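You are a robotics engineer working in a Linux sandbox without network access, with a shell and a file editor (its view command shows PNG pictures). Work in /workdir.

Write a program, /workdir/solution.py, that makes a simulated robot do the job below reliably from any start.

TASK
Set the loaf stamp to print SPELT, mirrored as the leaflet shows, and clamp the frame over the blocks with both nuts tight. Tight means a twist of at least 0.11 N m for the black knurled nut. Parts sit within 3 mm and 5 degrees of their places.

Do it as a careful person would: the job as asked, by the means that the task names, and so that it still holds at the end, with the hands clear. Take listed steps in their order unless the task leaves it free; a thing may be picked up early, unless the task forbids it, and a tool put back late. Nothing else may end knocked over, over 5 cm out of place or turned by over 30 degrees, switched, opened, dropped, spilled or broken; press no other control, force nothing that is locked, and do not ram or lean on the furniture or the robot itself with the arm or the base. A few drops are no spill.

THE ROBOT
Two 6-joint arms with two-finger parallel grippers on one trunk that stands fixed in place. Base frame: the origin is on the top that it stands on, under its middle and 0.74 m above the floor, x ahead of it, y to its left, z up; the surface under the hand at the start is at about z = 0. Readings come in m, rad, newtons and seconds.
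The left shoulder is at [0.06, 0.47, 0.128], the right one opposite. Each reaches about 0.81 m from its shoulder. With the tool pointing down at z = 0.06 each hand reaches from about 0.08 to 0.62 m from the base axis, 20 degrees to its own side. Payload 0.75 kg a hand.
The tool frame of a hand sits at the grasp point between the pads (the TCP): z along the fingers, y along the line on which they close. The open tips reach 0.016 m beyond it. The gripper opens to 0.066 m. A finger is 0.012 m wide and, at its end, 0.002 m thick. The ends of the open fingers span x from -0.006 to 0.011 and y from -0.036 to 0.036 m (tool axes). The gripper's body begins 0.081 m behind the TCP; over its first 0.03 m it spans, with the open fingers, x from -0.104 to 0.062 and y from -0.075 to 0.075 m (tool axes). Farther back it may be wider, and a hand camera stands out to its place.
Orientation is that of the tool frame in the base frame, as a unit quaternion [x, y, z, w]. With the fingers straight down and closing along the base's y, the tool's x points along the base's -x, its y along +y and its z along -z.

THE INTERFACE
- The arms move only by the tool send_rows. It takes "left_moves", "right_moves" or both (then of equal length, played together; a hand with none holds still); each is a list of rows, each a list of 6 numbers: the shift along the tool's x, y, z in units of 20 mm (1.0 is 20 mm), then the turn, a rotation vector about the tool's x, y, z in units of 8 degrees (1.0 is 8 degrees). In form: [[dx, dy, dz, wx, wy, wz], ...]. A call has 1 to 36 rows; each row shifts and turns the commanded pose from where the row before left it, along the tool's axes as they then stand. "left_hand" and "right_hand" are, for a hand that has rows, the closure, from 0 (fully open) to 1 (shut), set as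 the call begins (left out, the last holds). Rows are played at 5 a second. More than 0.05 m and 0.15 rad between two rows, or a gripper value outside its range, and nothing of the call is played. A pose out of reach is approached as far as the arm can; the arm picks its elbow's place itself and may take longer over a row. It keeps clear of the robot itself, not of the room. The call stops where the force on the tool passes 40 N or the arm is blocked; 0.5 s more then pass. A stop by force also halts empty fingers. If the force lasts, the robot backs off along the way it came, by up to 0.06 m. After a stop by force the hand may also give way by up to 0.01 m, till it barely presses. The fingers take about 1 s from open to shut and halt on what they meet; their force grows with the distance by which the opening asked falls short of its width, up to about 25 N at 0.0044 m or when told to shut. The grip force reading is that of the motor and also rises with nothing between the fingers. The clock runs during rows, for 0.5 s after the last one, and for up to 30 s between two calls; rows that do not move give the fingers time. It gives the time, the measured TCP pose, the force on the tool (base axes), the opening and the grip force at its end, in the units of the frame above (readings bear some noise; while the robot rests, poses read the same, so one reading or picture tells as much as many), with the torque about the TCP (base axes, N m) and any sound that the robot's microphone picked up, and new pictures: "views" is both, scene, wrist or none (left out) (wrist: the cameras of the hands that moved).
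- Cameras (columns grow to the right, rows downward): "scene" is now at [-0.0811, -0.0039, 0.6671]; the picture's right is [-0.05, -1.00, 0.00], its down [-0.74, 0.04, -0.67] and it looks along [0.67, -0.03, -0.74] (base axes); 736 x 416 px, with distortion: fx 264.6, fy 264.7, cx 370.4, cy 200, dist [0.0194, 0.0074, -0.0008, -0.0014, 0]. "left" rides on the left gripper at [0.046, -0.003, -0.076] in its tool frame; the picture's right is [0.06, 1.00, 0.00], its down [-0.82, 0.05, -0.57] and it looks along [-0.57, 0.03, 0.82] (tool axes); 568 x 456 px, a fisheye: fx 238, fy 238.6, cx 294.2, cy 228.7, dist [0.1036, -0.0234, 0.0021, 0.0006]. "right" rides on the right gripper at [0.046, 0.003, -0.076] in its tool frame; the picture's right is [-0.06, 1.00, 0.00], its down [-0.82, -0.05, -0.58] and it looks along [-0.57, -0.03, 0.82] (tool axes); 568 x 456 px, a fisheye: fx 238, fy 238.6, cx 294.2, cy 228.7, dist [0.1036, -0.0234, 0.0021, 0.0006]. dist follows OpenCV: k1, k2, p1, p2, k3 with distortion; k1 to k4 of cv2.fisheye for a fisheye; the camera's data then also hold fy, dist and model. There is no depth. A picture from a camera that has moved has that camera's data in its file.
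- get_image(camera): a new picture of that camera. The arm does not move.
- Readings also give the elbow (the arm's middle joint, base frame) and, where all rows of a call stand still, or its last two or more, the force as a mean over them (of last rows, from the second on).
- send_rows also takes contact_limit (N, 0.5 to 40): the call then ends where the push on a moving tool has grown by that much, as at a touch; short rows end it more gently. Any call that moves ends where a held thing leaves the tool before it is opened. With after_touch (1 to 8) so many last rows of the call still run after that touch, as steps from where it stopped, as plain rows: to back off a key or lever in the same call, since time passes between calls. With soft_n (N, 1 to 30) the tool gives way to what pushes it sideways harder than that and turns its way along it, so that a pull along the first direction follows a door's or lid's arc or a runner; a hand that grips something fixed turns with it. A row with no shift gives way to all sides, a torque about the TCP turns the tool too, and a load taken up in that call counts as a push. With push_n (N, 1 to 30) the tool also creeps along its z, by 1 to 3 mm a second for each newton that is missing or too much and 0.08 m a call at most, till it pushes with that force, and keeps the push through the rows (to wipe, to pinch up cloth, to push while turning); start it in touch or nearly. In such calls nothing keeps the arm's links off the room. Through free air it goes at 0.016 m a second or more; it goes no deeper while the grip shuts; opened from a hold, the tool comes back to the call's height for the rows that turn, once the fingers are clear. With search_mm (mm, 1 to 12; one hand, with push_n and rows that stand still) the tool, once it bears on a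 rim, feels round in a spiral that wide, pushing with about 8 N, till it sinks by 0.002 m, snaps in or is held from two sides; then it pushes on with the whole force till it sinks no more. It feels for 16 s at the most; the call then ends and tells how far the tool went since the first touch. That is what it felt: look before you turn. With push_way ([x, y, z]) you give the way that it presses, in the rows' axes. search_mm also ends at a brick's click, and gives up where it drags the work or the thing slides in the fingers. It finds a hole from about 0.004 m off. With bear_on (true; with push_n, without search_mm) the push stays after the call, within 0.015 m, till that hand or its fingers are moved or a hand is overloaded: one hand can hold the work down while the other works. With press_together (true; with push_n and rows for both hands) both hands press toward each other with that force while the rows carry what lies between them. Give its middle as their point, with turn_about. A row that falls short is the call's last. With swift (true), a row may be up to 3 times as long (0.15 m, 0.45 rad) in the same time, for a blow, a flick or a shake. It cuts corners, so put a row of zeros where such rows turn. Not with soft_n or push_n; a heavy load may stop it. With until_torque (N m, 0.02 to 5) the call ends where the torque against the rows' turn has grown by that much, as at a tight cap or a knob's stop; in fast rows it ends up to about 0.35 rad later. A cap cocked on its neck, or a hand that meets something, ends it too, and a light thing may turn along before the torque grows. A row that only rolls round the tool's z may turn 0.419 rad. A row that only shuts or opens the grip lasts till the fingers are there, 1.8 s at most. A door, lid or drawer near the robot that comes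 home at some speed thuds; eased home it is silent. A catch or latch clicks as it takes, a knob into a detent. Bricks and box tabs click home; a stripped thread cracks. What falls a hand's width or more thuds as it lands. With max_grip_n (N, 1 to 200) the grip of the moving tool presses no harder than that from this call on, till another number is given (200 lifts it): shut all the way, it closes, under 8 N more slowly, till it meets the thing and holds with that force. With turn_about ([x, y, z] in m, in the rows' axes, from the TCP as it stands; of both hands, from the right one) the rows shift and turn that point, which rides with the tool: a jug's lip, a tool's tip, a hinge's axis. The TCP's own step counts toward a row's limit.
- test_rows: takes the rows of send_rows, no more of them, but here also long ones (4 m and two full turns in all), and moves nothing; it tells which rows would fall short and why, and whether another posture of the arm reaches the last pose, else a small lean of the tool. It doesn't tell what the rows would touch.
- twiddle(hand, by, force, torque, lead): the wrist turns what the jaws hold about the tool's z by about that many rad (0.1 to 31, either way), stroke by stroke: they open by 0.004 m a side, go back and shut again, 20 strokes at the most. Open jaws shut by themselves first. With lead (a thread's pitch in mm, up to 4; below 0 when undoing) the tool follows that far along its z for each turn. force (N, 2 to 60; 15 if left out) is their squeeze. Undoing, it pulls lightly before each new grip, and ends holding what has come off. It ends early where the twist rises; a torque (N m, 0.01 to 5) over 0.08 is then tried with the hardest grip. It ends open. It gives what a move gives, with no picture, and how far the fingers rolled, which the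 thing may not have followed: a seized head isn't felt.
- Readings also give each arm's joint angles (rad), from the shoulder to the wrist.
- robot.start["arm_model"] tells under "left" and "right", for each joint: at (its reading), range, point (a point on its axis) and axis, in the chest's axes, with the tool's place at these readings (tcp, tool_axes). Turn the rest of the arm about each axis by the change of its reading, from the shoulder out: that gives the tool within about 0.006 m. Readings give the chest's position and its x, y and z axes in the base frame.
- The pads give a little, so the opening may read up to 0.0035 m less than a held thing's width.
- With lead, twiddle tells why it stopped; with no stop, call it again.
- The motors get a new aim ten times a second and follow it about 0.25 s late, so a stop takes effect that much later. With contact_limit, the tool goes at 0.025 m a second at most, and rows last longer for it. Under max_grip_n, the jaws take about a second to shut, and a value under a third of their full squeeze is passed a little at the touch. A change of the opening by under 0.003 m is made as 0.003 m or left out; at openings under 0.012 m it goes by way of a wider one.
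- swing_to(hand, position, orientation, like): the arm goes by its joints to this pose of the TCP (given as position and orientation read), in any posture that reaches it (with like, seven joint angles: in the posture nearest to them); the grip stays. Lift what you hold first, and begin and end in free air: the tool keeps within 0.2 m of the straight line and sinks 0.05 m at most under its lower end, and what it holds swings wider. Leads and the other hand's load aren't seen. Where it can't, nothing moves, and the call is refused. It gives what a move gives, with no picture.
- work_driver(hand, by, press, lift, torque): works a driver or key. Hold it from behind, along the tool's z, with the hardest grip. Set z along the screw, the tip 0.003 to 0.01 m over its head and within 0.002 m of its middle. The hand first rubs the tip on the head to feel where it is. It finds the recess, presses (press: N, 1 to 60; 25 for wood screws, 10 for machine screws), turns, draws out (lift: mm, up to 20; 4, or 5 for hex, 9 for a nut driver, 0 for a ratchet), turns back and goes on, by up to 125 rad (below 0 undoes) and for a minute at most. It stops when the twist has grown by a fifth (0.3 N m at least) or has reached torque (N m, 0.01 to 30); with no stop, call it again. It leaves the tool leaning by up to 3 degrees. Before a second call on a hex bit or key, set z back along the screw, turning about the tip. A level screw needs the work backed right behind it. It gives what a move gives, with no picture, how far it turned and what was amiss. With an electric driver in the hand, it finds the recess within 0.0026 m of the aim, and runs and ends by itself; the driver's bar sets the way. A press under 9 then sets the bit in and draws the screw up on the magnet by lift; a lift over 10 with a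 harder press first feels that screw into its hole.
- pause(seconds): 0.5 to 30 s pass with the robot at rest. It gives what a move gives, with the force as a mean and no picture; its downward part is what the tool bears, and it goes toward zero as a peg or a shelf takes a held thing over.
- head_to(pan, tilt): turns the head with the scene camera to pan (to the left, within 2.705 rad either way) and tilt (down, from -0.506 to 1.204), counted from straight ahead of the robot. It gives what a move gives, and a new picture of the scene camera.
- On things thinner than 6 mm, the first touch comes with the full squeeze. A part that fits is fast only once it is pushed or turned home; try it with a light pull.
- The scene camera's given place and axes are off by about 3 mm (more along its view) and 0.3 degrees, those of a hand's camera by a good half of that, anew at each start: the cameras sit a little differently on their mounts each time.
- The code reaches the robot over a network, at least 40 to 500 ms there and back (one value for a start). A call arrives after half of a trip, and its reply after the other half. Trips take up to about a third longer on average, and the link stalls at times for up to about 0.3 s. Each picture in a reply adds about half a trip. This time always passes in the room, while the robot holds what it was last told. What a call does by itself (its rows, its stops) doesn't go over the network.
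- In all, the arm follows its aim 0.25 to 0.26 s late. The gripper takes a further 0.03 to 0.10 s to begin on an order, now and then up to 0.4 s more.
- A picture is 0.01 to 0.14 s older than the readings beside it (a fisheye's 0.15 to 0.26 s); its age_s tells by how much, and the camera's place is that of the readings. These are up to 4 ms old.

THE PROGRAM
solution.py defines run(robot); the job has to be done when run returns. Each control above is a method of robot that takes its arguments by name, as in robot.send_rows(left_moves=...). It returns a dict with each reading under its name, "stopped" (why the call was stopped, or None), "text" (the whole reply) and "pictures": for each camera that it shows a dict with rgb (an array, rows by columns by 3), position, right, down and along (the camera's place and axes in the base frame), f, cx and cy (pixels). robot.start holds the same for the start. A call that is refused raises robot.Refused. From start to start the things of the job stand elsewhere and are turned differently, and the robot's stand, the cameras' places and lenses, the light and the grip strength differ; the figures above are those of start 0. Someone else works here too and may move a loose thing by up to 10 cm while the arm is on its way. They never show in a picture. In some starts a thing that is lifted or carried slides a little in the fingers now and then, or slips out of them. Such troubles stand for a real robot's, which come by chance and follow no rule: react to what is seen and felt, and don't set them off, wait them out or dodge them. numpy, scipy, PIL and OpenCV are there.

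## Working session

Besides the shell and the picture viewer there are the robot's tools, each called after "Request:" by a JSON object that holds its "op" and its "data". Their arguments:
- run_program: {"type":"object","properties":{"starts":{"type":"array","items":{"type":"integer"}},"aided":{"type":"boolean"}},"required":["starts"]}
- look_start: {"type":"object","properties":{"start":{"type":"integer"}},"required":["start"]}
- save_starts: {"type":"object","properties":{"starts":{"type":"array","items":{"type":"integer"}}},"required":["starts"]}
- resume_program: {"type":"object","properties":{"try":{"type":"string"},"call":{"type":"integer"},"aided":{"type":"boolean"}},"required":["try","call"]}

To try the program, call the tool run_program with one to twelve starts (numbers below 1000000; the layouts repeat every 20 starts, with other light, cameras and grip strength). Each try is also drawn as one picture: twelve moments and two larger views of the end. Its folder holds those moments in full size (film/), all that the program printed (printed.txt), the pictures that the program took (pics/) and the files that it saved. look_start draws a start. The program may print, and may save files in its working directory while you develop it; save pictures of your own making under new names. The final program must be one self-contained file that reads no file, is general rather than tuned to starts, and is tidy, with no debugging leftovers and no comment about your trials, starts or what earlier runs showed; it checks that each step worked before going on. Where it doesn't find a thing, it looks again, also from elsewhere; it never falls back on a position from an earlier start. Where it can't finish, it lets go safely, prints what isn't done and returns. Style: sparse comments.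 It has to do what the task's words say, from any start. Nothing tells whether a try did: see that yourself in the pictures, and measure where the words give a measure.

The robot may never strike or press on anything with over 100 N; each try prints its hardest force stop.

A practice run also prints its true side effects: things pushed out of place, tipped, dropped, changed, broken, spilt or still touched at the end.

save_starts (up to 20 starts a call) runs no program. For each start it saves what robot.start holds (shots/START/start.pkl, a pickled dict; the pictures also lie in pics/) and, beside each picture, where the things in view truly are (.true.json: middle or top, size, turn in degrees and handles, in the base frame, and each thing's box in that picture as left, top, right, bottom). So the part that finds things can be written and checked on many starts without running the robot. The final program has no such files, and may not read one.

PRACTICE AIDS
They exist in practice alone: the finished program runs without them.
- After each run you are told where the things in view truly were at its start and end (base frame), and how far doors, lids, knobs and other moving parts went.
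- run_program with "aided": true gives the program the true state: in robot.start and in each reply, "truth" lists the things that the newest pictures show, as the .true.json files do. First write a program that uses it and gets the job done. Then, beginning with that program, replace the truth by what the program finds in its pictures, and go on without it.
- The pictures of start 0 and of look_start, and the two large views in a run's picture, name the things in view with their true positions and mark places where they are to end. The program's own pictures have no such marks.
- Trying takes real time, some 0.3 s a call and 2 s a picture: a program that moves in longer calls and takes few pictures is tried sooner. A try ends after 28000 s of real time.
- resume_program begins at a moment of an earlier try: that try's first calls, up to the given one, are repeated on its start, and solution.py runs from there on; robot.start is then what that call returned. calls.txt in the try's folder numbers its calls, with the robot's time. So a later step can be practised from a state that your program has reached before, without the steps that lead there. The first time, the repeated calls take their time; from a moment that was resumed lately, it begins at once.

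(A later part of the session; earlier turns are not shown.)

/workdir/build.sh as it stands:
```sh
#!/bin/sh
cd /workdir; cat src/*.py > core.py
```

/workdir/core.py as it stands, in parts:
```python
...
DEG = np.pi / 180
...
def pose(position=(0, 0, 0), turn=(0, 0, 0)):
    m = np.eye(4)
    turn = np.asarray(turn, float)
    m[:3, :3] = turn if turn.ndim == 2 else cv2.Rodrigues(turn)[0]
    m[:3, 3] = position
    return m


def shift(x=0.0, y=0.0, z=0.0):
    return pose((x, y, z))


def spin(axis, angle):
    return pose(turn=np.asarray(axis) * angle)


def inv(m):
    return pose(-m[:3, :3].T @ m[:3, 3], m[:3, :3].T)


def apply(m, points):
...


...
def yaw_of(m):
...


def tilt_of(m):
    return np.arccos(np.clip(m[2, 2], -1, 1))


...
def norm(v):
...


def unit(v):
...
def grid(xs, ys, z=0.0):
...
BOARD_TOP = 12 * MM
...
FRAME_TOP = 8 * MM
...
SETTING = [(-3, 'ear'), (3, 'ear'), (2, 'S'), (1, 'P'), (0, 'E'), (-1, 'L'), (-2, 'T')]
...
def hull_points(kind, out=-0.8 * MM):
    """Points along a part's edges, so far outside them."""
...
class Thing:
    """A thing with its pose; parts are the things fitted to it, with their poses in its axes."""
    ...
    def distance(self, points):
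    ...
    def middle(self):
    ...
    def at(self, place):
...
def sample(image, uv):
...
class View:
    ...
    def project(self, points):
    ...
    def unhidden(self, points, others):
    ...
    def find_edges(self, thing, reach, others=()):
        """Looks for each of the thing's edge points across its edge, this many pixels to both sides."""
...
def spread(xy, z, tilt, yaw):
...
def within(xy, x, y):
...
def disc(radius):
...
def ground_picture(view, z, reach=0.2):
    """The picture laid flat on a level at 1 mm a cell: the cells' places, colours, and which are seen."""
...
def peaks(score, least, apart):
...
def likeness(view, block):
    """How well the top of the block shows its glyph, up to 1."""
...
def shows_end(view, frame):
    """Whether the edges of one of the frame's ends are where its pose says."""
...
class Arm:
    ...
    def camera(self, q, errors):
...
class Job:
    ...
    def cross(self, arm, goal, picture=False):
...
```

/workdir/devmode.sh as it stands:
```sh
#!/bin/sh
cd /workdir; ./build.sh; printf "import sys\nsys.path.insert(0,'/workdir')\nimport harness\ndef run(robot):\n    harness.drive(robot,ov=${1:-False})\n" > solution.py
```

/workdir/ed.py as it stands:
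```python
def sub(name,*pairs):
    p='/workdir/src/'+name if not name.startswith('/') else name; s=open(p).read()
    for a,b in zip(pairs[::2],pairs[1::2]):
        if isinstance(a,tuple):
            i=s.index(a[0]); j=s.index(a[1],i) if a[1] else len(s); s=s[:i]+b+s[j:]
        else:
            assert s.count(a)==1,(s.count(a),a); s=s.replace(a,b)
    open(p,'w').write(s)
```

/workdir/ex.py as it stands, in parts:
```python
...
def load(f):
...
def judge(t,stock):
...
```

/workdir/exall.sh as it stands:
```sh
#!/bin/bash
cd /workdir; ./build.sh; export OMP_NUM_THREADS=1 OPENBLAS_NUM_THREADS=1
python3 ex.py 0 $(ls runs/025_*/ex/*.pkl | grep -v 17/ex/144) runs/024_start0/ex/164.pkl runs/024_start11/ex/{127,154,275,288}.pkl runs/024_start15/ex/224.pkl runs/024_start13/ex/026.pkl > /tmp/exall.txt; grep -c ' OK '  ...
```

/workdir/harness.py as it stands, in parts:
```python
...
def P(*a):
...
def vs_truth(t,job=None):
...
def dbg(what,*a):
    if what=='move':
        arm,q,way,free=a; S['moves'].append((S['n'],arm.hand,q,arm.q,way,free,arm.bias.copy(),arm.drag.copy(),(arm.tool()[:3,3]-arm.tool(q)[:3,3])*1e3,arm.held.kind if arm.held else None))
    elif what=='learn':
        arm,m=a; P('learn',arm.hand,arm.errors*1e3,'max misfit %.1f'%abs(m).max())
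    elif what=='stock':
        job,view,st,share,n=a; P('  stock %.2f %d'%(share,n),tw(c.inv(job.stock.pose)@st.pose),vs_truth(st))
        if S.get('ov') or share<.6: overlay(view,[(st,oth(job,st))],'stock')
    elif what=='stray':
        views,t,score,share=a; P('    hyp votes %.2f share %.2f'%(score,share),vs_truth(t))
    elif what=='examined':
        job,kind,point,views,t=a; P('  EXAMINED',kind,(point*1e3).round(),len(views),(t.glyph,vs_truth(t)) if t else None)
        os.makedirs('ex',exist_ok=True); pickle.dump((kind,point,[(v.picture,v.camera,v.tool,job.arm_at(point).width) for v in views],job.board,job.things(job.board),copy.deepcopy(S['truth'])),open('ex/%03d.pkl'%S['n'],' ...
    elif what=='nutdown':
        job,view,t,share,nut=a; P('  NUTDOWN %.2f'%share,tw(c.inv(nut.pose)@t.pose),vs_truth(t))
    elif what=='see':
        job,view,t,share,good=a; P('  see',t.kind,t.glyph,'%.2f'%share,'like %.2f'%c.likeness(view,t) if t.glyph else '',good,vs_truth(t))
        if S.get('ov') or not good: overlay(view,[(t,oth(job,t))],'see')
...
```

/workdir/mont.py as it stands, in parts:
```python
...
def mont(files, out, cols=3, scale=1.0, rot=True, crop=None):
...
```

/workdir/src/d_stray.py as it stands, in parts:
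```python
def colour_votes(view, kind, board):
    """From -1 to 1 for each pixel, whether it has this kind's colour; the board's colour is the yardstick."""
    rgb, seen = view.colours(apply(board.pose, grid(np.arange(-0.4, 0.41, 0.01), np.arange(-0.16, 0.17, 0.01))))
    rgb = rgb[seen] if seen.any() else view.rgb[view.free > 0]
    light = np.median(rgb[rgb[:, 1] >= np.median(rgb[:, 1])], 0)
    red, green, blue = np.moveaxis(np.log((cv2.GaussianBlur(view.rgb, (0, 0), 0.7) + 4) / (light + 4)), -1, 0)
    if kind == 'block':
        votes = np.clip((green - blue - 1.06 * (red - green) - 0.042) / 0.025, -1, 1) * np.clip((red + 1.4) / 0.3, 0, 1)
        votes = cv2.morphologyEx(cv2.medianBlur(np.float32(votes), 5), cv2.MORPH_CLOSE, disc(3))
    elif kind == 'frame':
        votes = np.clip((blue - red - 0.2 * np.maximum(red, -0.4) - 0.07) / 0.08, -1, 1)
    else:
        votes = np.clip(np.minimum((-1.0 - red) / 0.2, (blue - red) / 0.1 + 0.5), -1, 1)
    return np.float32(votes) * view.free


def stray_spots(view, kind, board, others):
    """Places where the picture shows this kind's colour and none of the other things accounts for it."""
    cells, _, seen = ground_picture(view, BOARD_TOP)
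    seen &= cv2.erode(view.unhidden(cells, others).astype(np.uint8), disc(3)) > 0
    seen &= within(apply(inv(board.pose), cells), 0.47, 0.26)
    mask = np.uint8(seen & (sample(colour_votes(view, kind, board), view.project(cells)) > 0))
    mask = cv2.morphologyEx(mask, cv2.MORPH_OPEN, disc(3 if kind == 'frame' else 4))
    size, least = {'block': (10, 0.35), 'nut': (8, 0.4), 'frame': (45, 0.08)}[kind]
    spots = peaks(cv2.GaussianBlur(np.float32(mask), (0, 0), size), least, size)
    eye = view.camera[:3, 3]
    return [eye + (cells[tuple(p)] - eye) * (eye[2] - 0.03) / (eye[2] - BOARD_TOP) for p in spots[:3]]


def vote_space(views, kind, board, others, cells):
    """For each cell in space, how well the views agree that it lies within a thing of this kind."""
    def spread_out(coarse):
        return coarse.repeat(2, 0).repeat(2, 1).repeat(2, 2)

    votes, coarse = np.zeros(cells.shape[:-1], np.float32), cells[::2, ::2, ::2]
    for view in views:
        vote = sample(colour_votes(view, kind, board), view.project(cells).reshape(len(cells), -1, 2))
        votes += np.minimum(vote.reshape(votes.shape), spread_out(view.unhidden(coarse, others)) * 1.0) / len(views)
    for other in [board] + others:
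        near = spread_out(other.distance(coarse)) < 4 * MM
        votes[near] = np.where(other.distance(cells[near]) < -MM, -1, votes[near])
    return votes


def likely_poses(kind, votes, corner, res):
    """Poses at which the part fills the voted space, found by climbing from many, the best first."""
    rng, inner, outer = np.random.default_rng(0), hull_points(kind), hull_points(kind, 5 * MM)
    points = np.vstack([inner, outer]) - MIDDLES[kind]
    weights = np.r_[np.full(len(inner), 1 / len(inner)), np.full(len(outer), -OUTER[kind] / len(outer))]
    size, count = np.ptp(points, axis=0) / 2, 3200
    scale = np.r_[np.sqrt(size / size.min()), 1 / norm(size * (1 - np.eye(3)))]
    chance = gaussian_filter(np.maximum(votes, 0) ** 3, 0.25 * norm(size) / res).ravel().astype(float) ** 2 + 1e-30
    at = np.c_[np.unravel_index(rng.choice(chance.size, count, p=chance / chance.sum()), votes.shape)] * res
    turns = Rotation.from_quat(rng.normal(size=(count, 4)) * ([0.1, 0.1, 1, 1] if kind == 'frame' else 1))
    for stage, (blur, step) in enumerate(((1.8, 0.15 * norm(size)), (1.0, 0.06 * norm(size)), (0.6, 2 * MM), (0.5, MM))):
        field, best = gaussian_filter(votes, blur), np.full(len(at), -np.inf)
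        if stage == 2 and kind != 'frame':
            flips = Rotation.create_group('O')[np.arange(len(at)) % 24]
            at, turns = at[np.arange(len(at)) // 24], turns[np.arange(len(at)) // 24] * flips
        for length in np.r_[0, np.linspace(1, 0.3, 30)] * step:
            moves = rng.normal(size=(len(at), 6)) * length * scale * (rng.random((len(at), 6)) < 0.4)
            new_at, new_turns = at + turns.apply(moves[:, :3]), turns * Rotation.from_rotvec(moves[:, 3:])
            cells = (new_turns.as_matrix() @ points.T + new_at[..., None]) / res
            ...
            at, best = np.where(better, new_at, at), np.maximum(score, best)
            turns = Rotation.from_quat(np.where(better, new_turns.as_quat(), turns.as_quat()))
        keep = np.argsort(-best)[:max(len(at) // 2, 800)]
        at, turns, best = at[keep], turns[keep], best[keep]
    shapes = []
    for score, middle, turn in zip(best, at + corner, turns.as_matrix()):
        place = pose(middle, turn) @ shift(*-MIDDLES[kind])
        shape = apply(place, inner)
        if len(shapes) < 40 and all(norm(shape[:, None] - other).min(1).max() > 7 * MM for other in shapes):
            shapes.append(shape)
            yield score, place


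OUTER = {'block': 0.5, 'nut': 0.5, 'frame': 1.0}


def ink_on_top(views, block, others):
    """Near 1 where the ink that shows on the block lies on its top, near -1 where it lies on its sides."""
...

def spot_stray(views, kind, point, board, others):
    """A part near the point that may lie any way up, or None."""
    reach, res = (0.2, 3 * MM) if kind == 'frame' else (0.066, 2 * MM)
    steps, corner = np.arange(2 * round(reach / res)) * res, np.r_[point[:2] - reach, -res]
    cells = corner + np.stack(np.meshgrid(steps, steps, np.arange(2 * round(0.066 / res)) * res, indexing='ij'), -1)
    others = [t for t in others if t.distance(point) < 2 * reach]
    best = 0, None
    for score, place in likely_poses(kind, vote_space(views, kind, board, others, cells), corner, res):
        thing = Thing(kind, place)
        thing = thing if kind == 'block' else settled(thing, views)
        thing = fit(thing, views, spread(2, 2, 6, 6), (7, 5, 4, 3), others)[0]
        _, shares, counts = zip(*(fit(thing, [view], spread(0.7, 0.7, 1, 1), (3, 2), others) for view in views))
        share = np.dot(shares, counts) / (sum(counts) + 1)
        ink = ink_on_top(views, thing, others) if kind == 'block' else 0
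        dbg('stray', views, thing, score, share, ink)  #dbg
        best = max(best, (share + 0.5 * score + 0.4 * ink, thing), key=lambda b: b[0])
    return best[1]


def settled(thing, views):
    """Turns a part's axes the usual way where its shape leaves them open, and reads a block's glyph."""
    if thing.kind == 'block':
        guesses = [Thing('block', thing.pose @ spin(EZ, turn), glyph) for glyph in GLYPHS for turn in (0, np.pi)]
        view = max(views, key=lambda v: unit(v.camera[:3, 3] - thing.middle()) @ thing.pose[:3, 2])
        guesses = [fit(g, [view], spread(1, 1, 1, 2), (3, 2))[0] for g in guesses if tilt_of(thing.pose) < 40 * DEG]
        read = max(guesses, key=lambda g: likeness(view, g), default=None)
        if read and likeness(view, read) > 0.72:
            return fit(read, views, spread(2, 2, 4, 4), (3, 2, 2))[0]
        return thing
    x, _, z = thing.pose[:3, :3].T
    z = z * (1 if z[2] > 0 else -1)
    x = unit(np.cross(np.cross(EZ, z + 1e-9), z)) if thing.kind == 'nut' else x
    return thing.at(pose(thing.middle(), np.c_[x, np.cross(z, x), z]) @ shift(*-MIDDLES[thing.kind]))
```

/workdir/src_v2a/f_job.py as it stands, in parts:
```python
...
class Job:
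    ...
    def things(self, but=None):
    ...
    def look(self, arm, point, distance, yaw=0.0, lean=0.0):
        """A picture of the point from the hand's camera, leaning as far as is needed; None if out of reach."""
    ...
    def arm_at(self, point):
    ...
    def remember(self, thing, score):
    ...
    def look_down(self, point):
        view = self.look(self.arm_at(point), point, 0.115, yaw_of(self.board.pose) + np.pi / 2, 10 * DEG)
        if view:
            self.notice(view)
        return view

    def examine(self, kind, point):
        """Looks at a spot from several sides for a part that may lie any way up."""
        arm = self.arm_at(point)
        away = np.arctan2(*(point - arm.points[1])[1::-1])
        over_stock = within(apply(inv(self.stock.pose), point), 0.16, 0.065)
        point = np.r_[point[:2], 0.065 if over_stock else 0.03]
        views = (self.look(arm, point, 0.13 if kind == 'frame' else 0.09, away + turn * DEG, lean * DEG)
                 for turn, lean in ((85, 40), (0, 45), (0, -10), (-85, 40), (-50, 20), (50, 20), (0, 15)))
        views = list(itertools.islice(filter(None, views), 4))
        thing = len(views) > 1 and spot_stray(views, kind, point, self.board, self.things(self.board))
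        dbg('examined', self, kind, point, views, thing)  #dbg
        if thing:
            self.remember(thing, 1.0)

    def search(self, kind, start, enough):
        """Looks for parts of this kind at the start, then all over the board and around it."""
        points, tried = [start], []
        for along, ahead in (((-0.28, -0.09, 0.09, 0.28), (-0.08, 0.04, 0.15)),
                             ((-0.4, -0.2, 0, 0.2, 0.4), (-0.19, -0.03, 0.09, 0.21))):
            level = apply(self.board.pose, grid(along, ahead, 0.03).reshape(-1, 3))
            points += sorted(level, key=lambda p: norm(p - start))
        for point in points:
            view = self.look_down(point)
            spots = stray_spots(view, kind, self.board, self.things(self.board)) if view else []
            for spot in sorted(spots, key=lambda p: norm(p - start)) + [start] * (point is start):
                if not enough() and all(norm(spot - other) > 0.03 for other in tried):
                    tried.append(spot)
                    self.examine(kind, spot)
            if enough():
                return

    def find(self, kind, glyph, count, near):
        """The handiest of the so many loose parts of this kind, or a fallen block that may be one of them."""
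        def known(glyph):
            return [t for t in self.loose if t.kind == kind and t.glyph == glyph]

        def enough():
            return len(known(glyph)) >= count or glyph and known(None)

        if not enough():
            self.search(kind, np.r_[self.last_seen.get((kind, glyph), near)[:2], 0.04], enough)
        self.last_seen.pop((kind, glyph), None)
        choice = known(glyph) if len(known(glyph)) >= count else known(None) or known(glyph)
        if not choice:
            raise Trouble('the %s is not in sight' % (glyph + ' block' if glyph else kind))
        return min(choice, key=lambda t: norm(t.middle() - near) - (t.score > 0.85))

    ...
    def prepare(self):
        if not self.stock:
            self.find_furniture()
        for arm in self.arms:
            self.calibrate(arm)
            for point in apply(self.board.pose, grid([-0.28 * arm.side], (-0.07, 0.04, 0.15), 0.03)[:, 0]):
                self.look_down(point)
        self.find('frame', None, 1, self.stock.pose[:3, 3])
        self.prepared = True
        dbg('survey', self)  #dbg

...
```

View /tmp/m.png

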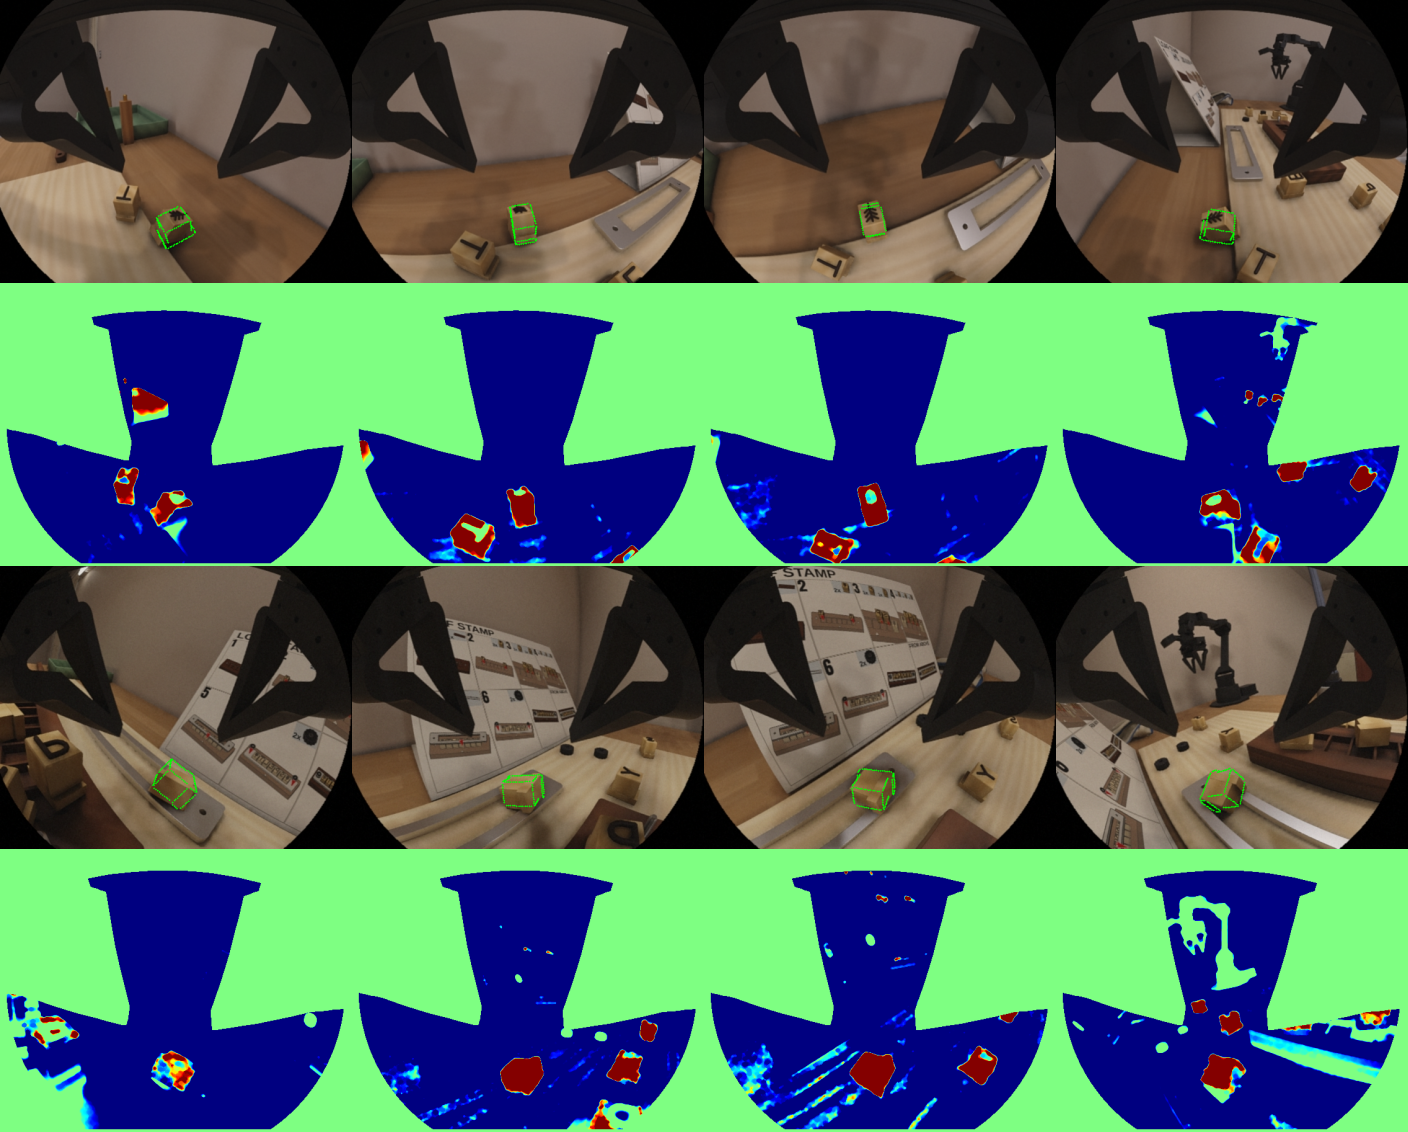

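```bash
cd /workdir && python3 - <<'EOF'
from ed import sub
sub('d_stray.py',("def spot_stray(","def settled("),'''def fit_jointly(thing, views, others):
    """Fits a thing to views whose cameras may each be a little off; gives it with the share of its edges found."""
    for reaches in ((7, 5), (5, 3), (3, 2)):
        thing = fit(thing, views, spread(2, 2, 6, 6), reaches, others)[0]
        seen, shares, counts = zip(*(fit(thing, [v], spread(1.5, 1.5, 0.01, 0.01), reaches, others) for v in views))
        offsets = np.array([thing.pose[:3, 3] - s.pose[:3, 3] for s in seen])
        views = [copy.copy(v) for v in views]
        for view, offset in zip(views, offsets - offsets.mean(0)):
            view.camera = shift(*offset) @ view.camera
    return thing, np.dot(shares, counts) / (sum(counts) + 1), views


def spot_stray(views, kind, point, board, others):
    """A part near the point that may lie any way up, or None."""
    reach, res = (0.2, 3 * MM) if kind == 'frame' else (0.066, 2 * MM)
    steps, corner = np.arange(2 * round(reach / res)) * res, np.r_[point[:2] - reach, -res]
    cells = corner + np.stack(np.meshgrid(steps, steps, np.arange(2 * round(0.066 / res)) * res, indexing='ij'), -1)
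    others = [t for t in others if t.distance(point) < 2 * reach]
    best = 0, None
    for score, place in likely_poses(kind, vote_space(views, kind, board, others, cells), corner, res):
        thing = Thing(kind, place)
        thing, share, aligned = fit_jointly(thing if kind == 'block' else settled(thing, views), views, others)
        ink = ink_on_top(aligned, thing, others) if kind == 'block' else 0
        dbg('stray', views, thing, score, share, ink)  #dbg
        best = max(best, (share + 0.5 * score + 0.25 * ink, thing), key=lambda b: b[0])
    return best[1]


''')
EOF
time ./exall.sh;  grep block /tmp/exall.txt | sed -e 's/ | true.*//' | awk '{printf "%s %s %s %s; ", $5,$(NF-2),$(NF-1),$NF}'
```

```text
44
25_16/131 block 4 8s BAD None letter-l  d[-2.  2.  5.] yaw -36 tilt 70/111 0.70 0.38 0.48 | true at [27] 0.66 0.29 -0.33
25_19/056 block 4 6s BAD None letter-p  d[-3. 11.  3.] yaw 63 tilt 83/90 0.69 0.30 -0.08 | true at [] 
24_0/164 block 4 7s BAD None wheat-ear d[-1.  1. -5.] yaw -3 tilt 7/26 0.76 0.47 0.82 | true at [4] 0.80 0.48 0.31
OK 0.69 0.75 0.16; OK 0.62 0.79 0.81; OK 0.97 0.70 0.31; OK 0.77 0.79 0.82; OK 0.73 0.85 -0.57; OK 0.65 0.75 0.87; OK 0.69 0.70 0.39; OK 0.82 0.79 0.37; OK 0.40 0.89 0.85; OK 0.88 0.68 0.30; OK 0.49 0.55 0.72; OK 0.74 0.66 -0.03; OK 0.54 0.75 0.49; OK 0.92 0.73 0.00; BAD 0.70 0.38 0.48; OK 0.58 0.75 0.82; OK 0.42 0.85 0.84; OK 0.77 0.63 0.84; OK 0.79 0.79 0.21; OK 0.66 0.73 0.81; OK 0.59 0.89 0.85; OK 0.90 0.70 -0.02; OK 0.77 0.62 0.46; OK 0.87 0.68 0.64; BAD 0.69 0.30 -0.08; OK 0.88 0.81 0.79; OK 0.81 0.76 0.57; OK 0.73 0.74 0.86; OK 0.78 0.80 -0.09; OK 0.90 0.70 0.00; OK 0.79 0.78 0.84; BAD 0.76 0.47 0.82; OK 0.85 0.76 0.00; OK 0.83 0.79 0.00; OK 0.86 0.81 0.00; OK 0.96 0.64 -0.09; OK 0.96 0.74 -0.24; 
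real	3m22.511s
user	6m26.628s
sys	0m1.295s
```

```bash
cd /workdir && cat > exz.py <<'EOF'
import sys,ex,core as c,numpy as np,cv2
from mont import mont
f=sys.argv[1]; kind,point,views,board,others=ex.load(f); hyp=[]
c.dbg=lambda w,views,t,*a:hyp.append((t,a))
c.spot_stray(views,kind,point,board,others)
stock=[o for o in others if o.kind=='stock'][0]; ims=[]
for k in sys.argv[2:]:
    t=hyp[int(k)][0]; t,sh,al=c.fit_jointly(t,views,others); print(k,sh,ex.judge(t,stock))
    for v in al:
        z=4; m=v.project(t.middle()).astype(int); fd=v.find_edges(t,2,others)
        im=cv2.resize((255*(v.picture['rgb']/255.)**.8).astype(np.uint8)[...,::-1],None,fx=z,fy=z,interpolation=cv2.INTER_CUBIC)
        uv=v.project(c.apply(t.pose,fd[:,:3])); e=((fd[:,3:5]-uv)*fd[:,5:7]).sum(1)
        for p,ee,w in zip((uv+.5)*z-.5,e,fd[:,8]): cv2.circle(im,(int(p[0]),int(p[1])),1,(0,255,0) if abs(ee)<.9 and w>.3 else (0,0,255),-1)
        ims.append(im[(m[1]-44)*z:(m[1]+44)*z,(m[0]-44)*z:(m[0]+44)*z])
mont(ims,'/tmp/m.png',4)
EOF
python3 exz.py runs/024_start0/ex/164.pkl 4 0
```

```text
4 0.47258313558997783 (np.True_, 'wheat-ear d[-3.  1. -3.] yaw -0 tilt 24/26')
0 0.46983271259928827 (np.False_, 'wheat-ear d[ 1.  1. -5.] yaw -2 tilt 88/26')
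```

View /tmp/m.png

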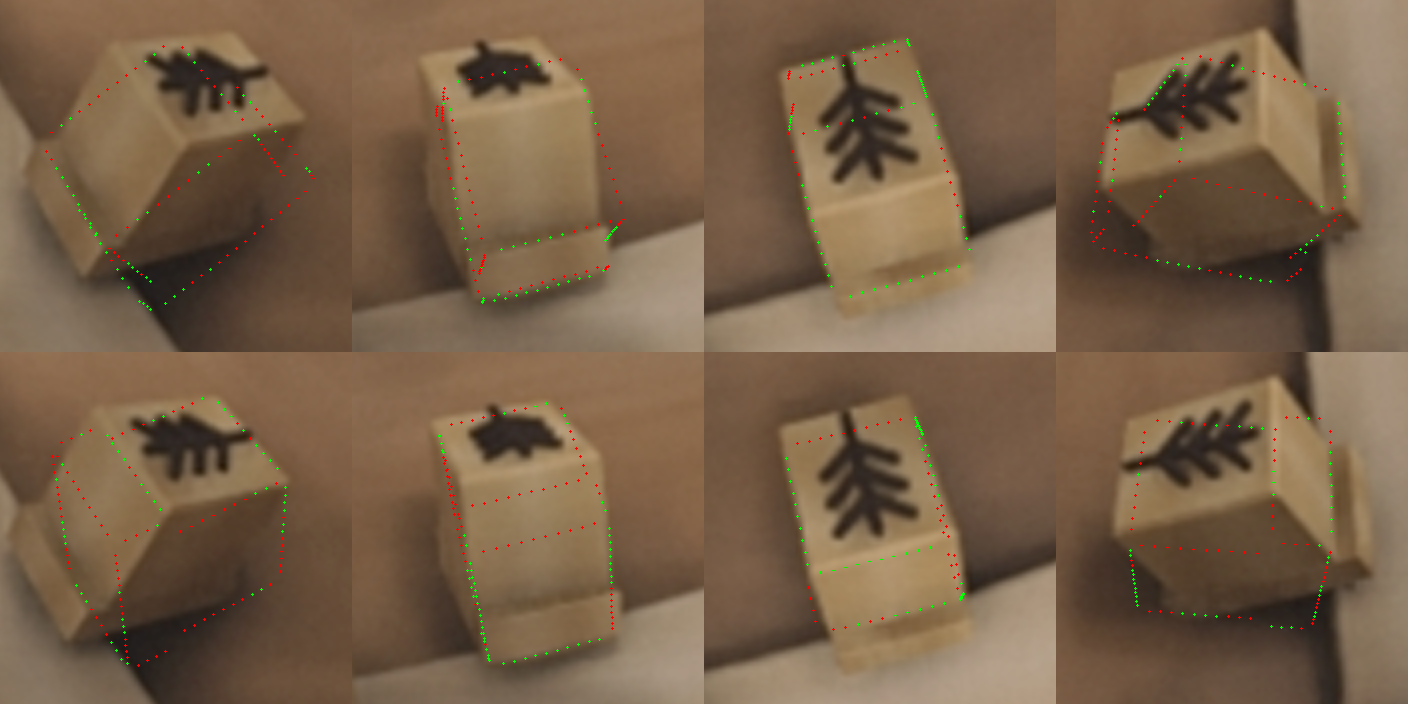

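```bash
cd /workdir && python3 - <<'EOF'
from ed import sub
sub('d_stray.py',"""        votes = np.clip((green - blue - 1.06 * (red - green) - 0.042) / 0.025, -1, 1) * np.clip((red + 1.4) / 0.3, 0, 1)
""","""        yellow, shade = (green - blue - 1.06 * (red - green) - 0.042) / 0.025, np.clip(-1.25 - 2.5 * red, 0, 2)
        votes = np.clip(yellow, 0, np.clip(2 - shade, 0, 1)) + np.clip(yellow + 6 * shade, -1, 0)
""","other.distance(cells[near]) < -MM","other.distance(cells[near]) < -3 * MM","np.r_[point[:2] - reach, -res]","np.r_[point[:2] - reach, -6 * MM]")
EOF
time ./exall.sh;  grep block /tmp/exall.txt | sed -e 's/ | true.*//' | awk '{printf "%s %s %s %s; ", $5,$(NF-2),$(NF-1),$NF}'
```

```text
43
25_14/054 block 4 6s BAD None letter-o  d[-0.  0. -3.] yaw 2 tilt 60/38 0.67 0.57 0.51 | true at [] 
25_16/083 block 4 6s BAD None letter-t  d[3. 7. 5.] yaw 35 tilt 7/0 0.74 0.37 0.60 | true at [] 
25_19/056 block 4 7s BAD None letter-p  d[-3.  9.  1.] yaw 31 tilt 86/90 0.78 0.29 -0.09 | true at [] 
25_19/175 frame 4 14s BAD None keeper fr d[164. -76.  48.] yaw 31 tilt 58/0 0.49 0.19 0.00 | true at [] 
OK 0.81 0.75 0.14; BAD 0.67 0.57 0.51; OK 1.04 0.70 0.32; OK 0.85 0.79 0.82; OK 0.77 0.85 -0.57; OK 0.70 0.75 0.87; OK 0.77 0.71 0.39; OK 0.87 0.80 0.37; OK 0.58 0.88 0.85; OK 0.94 0.68 0.30; OK 0.57 0.82 0.82; BAD 0.74 0.37 0.60; OK 0.63 0.75 0.45; OK 1.02 0.74 0.00; OK 0.69 0.72 -0.46; OK 0.69 0.71 0.81; OK 0.60 0.85 0.84; OK 0.85 0.63 0.84; OK 0.81 0.79 0.18; OK 0.76 0.72 0.81; OK 0.71 0.89 0.85; OK 0.87 0.71 0.00; OK 0.88 0.62 0.46; OK 0.92 0.69 0.66; BAD 0.78 0.29 -0.09; OK 0.89 0.81 0.79; OK 0.81 0.76 0.57; OK 0.81 0.74 0.86; OK 0.80 0.80 -0.09; OK 0.85 0.69 0.00; OK 0.78 0.78 0.84; OK 0.75 0.83 0.84; OK 0.95 0.76 0.00; OK 0.94 0.76 0.00; OK 0.95 0.79 0.00; OK 0.90 0.70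 -0.09; OK 0.98 0.74 -0.25; 
real	3m7.747s
user	5m58.031s
sys	0m1.232s
```

```bash
cd /workdir && python3 - <<'EOF'
from ed import sub
sub('d_stray.py',"def likely_poses(kind, votes, corner, res):","def likely_poses(kind, votes, corner, res, rng):",
"rng, inner, outer = np.random.default_rng(0), hull_points(kind), hull_points(kind, 5 * MM)","inner, outer = hull_points(kind), hull_points(kind, 5 * MM)",
"-OUTER[kind] / len(outer))]","-0.6 / len(outer))]",
"OUTER = {'block': 0.5, 'nut': 0.5, 'frame': 1.0}\n\n\n","",
("    best = 0, None\n    for score, place in likely_poses(","def settled("),'''    votes, found = vote_space(views, kind, board, others, cells), []
    for seed in range(3):
        for score, place in likely_poses(kind, votes, corner, res, np.random.default_rng(seed)):
            if score > 0.35:
                thing, share, aligned = fit_jointly(usual_way(Thing(kind, place)), views, others)
                ink = ink_on_top(aligned, thing, others) if kind == 'block' else 0
                dbg('stray', views, thing, score, share, ink)  #dbg
                found.append((share + 0.5 * score + 0.2 * ink, share, thing, aligned))
        _, share, thing, aligned = max(found, key=lambda f: f[0], default=(0, 0, None, None))
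        if share > 0.7 - 0.06 * seed:
            return with_glyph(thing, aligned) if kind == 'block' else usual_way(thing)
    return None


''',("def settled(",None),'''def with_glyph(block, views):
    """The block with its glyph read, if it stands upright enough and shows it."""
    view = max(views, key=lambda v: unit(v.camera[:3, 3] - block.middle()) @ block.pose[:3, 2])
    guesses = [Thing('block', block.pose @ spin(EZ, turn), glyph) for glyph in GLYPHS for turn in (0, np.pi)]
    read = max((fit(g, [view], spread(1, 1, 1, 2), (3, 2))[0] for g in guesses), key=lambda g: likeness(view, g))
    return read if tilt_of(read.pose) < 50 * DEG and likeness(view, read) > 0.72 else block


def usual_way(thing):
    """Turns the axes of a nut or frame, which its shape leaves open, so that z points upward."""
    if thing.kind == 'block':
        return thing
    x, _, z = thing.pose[:3, :3].T
    z = z * (1 if z[2] > 0 else -1)
    x = unit(np.cross(np.cross(EZ, z + 1e-9), z)) if thing.kind == 'nut' else x
    return thing.at(pose(thing.middle(), np.c_[x, np.cross(z, x), z]) @ shift(*-MIDDLES[thing.kind]))

''')
EOF
time ./exall.sh;  cut -c1-75 /tmp/exall.txt | grep -v "None letter\|None wheat"
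```

```text
43
25_14/054 block 4 21s BAD None None  | true at [] 
25_16/083 block 4 18s BAD None None  | true at [71, 73, 102] 0.78 0.25 0.19
25_19/056 block 4 21s BAD None None  | true at [] 
24_13/026 frame 2 42s BAD None None  | true at [] 
25_14/027 frame 4 18s OK  None keeper fr d[ 0.  1. -1.] yaw 0 tilt 0/0 0.84
25_14/054 block 4 21s BAD None None  | true at [] 
25_14/083 block 4 7s OK  T letter-t  d[ 0. -0. -0.] yaw 1 tilt 1/0  | true 
25_14/111 block 4 6s OK  ear wheat-ear d[ 1. -1.  1.] yaw 0 tilt 1/0  | tru
25_14/157 frame 4 13s OK  None keeper fr d[-1. -0. -1.] yaw 0 tilt 2/2 0.83
25_16/027 frame 4 18s OK  None keeper fr d[0. 0. 0.] yaw 0 tilt 1/0 0.81 0.
25_16/040 block 4 7s OK  P letter-p  d[ 1.  0. -1.] yaw -0 tilt 1/0  | true
25_16/068 block 4 13s OK  P letter-p  d[ 1.  1. -1.] yaw 1 tilt 0/0  | true
25_16/083 block 4 18s BAD None None  | true at [71, 73, 102] 0.78 0.25 0.19
25_16/145 block 4 6s OK  Y letter-y  d[-1.  1. -2.] yaw 1 tilt 1/0  | true 
25_16/159 nut 4 2s OK  None black knu d[-1.  0. -2.] yaw 68 tilt 1/0 0.73 0
25_17/027 frame 4 18s OK  None keeper fr d[1. 1. 0.] yaw 0 tilt 1/0 0.77 0.
25_17/040 block 4 7s OK  P letter-p  d[ 0.  0. -0.] yaw 0 tilt 1/0  | true 
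25_17/053 block 4 20s OK  O letter-o  d[-1. -2. -1.] yaw 0 tilt 4/0  | true
25_17/083 block 4 8s OK  T letter-t  d[-0. -1.  0.] yaw 0 tilt 1/0  | true 
25_17/097 block 4 8s OK  ear wheat-ear d[ 1. -0.  0.] yaw 0 tilt 1/0  | tru
25_17/158 frame 4 11s OK  None keeper fr d[-1. -1. -0.] yaw 0 tilt 33/33 0.
25_19/027 frame 4 21s OK  None keeper fr d[1. 0. 0.] yaw 0 tilt 1/0 0.78 0.
25_19/056 block 4 21s BAD None None  | true at [] 
25_19/069 block 4 8s OK  T letter-t  d[-0. -1.  0.] yaw 0 tilt 1/0  | true 
25_19/098 block 4 8s OK  ear wheat-ear d[-2.  1. -2.] yaw 0 tilt 1/0  | tru
25_19/147 block 4 8s OK  S letter-s  d[-0.  0. -1.] yaw 1 tilt 0/0  | true 
25_19/161 nut 4 4s OK  None black knu d[ 1.  1. -1.] yaw 89 tilt 88/90 0.74
25_19/175 frame 4 32s OK  None keeper fr d[ 1.  1. -0.] yaw 0 tilt 0/0 0.62
24_0/164 block 4 23s OK  ear wheat-ear d[-1.  2. -0.] yaw 0 tilt 25/26  | t
24_13/026 frame 2 42s BAD None None  | true at [] 
real	4m59.035s
user	9m16.583s
sys	0m1.529s
```

```bash
cd /workdir && python3 - <<'EOF'
from ed import sub
sub('d_stray.py',"""    weights = np.r_[np.full(len(inner), 1 / len(inner)), np.full(len(outer), -0.6 / len(outer))]
""","""    weights = np.r_[np.full(len(inner), 1 / len(inner)), np.full(len(outer), -(1 if kind == 'frame' else 0.5) / len(outer))]
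""","""    turns = Rotation.from_quat(rng.normal(size=(count, 4)) * ([0.1, 0.1, 1, 1] if kind == 'frame' else 1))
""","""    turns = rng.normal(size=(count, 4))
    if kind == 'frame':
        turns[:, :2] *= rng.choice([0, 0, 0.05, 0.2], (count, 1))
        at[::3, 2] = BOARD_TOP + FRAME_TOP / 2 - corner[2]
    turns = Rotation.from_quat(turns)
""","if len(shapes) < 40 and","if len(shapes) < (8 if kind == 'frame' else 40) and",
"""    return read if tilt_of(read.pose) < 50 * DEG and likeness(view, read) > 0.72 else block""",
"""    wanted = any(read.glyph == glyph for _, glyph in SETTING)
    return read if likeness(view, read) > 0.72 and (tilt_of(read.pose) < 50 * DEG or not wanted) else block""",
'"""The block with its glyph read, if it stands upright enough and shows it."""','"""The block with its glyph, if that shows; a wanted block that lies is left unread till it has been stood up."""',
("def stray_spots(","def vote_space("),'''def stray_spots(view, kind, board, others):
    """Places, each with its strength, that have this kind's colour and that none of the other things explains."""
    cells, _, seen = ground_picture(view, BOARD_TOP)
    seen &= cv2.erode(view.unhidden(cells, others).astype(np.uint8), disc(3)) > 0
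    seen &= within(apply(inv(board.pose), cells), 0.47, 0.27)
    mask = np.uint8(seen & (sample(colour_votes(view, kind, board), view.project(cells)) > 0.3))
    mask = cv2.morphologyEx(mask, cv2.MORPH_OPEN, disc(3 if kind == 'frame' else 5))
    size, least = {'block': (12, 0.35), 'nut': (8, 0.4), 'frame': (45, 0.08)}[kind]
    strength, eye = cv2.GaussianBlur(np.float32(mask), (0, 0), size), view.camera[:3, 3]
    return [(strength[tuple(p)], eye + (cells[tuple(p)] - eye) * (eye[2] - 0.03) / (eye[2] - BOARD_TOP))
            for p in peaks(strength, least, size)[:3]]


''')
sub('f_job.py',("    def examine(","    def find(self"),'''    def examine(self, kind, point):
        """Looks at a spot from several sides for a part that may lie any way up."""
        over_stock = within(apply(inv(self.stock.pose), point), 0.16, 0.065)
        point = np.r_[point[:2], 0.065 if over_stock else 0.03]
        arms = sorted(self.arms, key=lambda arm: arm is not self.arm_at(point))
        views = (self.look(arm, point, 0.13 if kind == 'frame' else 0.09,
                           np.arctan2(*(point - arm.points[1])[1::-1]) + turn * DEG, lean * DEG) for arm in arms
                 for turn, lean in ((85, 40), (0, 45), (0, -10), (-85, 40), (-50, 20), (50, 20), (0, 15)))
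        views = list(itertools.islice(filter(None, views), 4))
        thing = len(views) > 1 and spot_stray(views, kind, point, self.board, self.things(self.board))
        dbg('examined', self, kind, point, views, thing)  #dbg
        if thing:
            self.remember(thing, 1.0)

    def search(self, kind, start, enough):
        """Looks for parts of this kind at the start, if there is one, then all over the board and around it."""
        rounds = [apply(self.board.pose, grid(along, ahead, 0.03).reshape(-1, 3)) for along, ahead in (
            ((-0.28, -0.09, 0.09, 0.28), (-0.08, 0.04, 0.16)), ((-0.4, -0.2, 0, 0.2, 0.4), (-0.19, -0.03, 0.09, 0.22)))]
        tried = []
        for points in rounds if start is None else [[start]] + rounds:
            views = []
            for point in sorted(points, key=lambda p: p[1] if start is None else norm(p - start)):
                views.append(self.look_down(point))
                if enough():
                    return
            spots = [spot for view in filter(None, views)
                     for spot in stray_spots(view, kind, self.board, self.things(self.board))]
            dbg('spots', [(round(float(s), 2), (p * 1e3).round()) for s, p in spots])  #dbg
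            for _, spot in sorted(spots, key=lambda s: -s[0])[:5] + [(0, start)] * (len(points) == 1):
                if all(norm((spot - other)[:2]) > 0.03 for other in tried):
                    tried.append(spot)
                    self.examine(kind, spot)
                    if enough():
                        return

''',"""            self.search(kind, np.r_[self.last_seen.get((kind, glyph), near)[:2], 0.04], enough)
""","""            self.search(kind, self.last_seen.get((kind, glyph)), enough)
""","""        self.find('frame', None, 1, self.stock.pose[:3, 3])
""","""        beyond = self.stock.pose[:3, 3] + self.board.pose[:3, 1] * 0.12
        self.search('frame', beyond, lambda: any(t.kind == 'frame' for t in self.loose))
""","""        view = self.look(self.arm_at(point), point, 0.115, yaw_of(self.board.pose) + np.pi / 2, 10 * DEG)
""","""        view = self.look(self.arm_at(point), np.r_[point[:2], 0.042], 0.115, yaw_of(self.board.pose) + np.pi / 2, 10 * DEG)
""")
EOF
./build.sh; export OMP_NUM_THREADS=1 OPENBLAS_NUM_THREADS=1; python3 ex.py 0 runs/025*/ex/027.pkl runs/025_start14/ex/157.pkl runs/025_start17/ex/158.pkl runs/025_start19/ex/175.pkl runs/024_start13/ex/026.pkl runs/024_start{0,11,15}/ex/02[0-9].pkl; ./devmode.sh
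```

```text
25_14/027 frame 4 11s OK  None keeper fr d[ 0.  1. -1.] yaw 0 tilt 0/0 0.99 0.94 0.00 | true at [0, 1, 2] 
25_16/027 frame 4 11s OK  None keeper fr d[0. 0. 0.] yaw 0 tilt 1/0 0.97 0.90 0.00 | true at [0, 1, 2] 
25_17/027 frame 4 11s OK  None keeper fr d[1. 1. 0.] yaw 0 tilt 1/0 0.97 0.86 0.00 | true at [0, 1, 2] 
25_19/027 frame 4 12s OK  None keeper fr d[1. 0. 0.] yaw 0 tilt 1/0 0.95 0.82 0.00 | true at [0, 1, 2] 
25_14/157 frame 4 8s OK  None keeper fr d[-1. -0. -1.] yaw 0 tilt 2/2 1.00 0.93 0.00 | true at [0] 
25_17/158 frame 4 8s BAD None keeper fr d[-39.   1.  -3.] yaw 0 tilt 32/33 0.50 0.71 0.00 | true at [2] 0.55 0.48 0.00
25_19/175 frame 4 9s OK  None keeper fr d[ 1.  2. -0.] yaw 0 tilt 0/0 0.89 0.90 0.00 | true at [0] 
24_13/026 frame 2 8s OK  None keeper fr d[ 2.  1. -1.] yaw -0 tilt 1/0 0.87 0.81 0.00 | true at [0, 1, 3] 
24_0/028 frame 4 11s OK  None keeper fr d[ 1.  1. -0.] yaw 1 tilt 1/0 0.95 0.88 0.00 | true at [0, 1, 2] 
24_11/028 frame 4 11s OK  None keeper fr d[ 0.  1. -0.] yaw -0 tilt 1/0 1.03 0.95 0.00 | true at [0, 1, 2] 
24_15/027 frame 4 11s OK  None keeper fr d[-1. -0. -0.] yaw -0 tilt 1/0 0.99 0.95 0.00 | true at [0, 1, 2] 
```

```bash
cd /workdir && python3 - <<'EOF'
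from ed import sub
sub('d_stray.py',"(8 if kind == 'frame' else 40)","(14 if kind == 'frame' else 40)",
"""                dbg('stray',""","""                share *= kind != 'frame' or any(shows_end(view, thing) for view in aligned)
                dbg('stray',""")
sub('/workdir/harness.py',"""        views,t,score,share=a; P('    hyp votes %.2f share %.2f'%(score,share),vs_truth(t))""","""        views,t,score,share,ink=a
        if share>.6: P('    hyp votes %.2f share %.2f ink %.2f'%(score,share,ink),vs_truth(t))""")
EOF
./build.sh; export OMP_NUM_THREADS=1 OPENBLAS_NUM_THREADS=1; python3 ex.py 0 runs/025_start14/ex/157.pkl runs/025_start17/ex/158.pkl runs/025_start19/ex/175.pkl runs/024_start13/ex/026.pkl ; ./devmode.sh
```

```text
25_14/157 frame 4 9s OK  None keeper fr d[-1. -0. -1.] yaw 0 tilt 2/2 1.00 0.93 0.00 | true at [0] 
25_17/158 frame 4 17s OK  None keeper fr d[-1. -1. -0.] yaw 0 tilt 33/33 0.78 0.82 0.00 | true at [2, 14, 15] 
25_19/175 frame 4 10s OK  None keeper fr d[ 1.  2. -0.] yaw 0 tilt 0/0 0.89 0.90 0.00 | true at [0] 
24_13/026 frame 2 9s OK  None keeper fr d[ 2.  1. -1.] yaw -0 tilt 1/0 0.87 0.81 0.00 | true at [0, 1, 3] 
```

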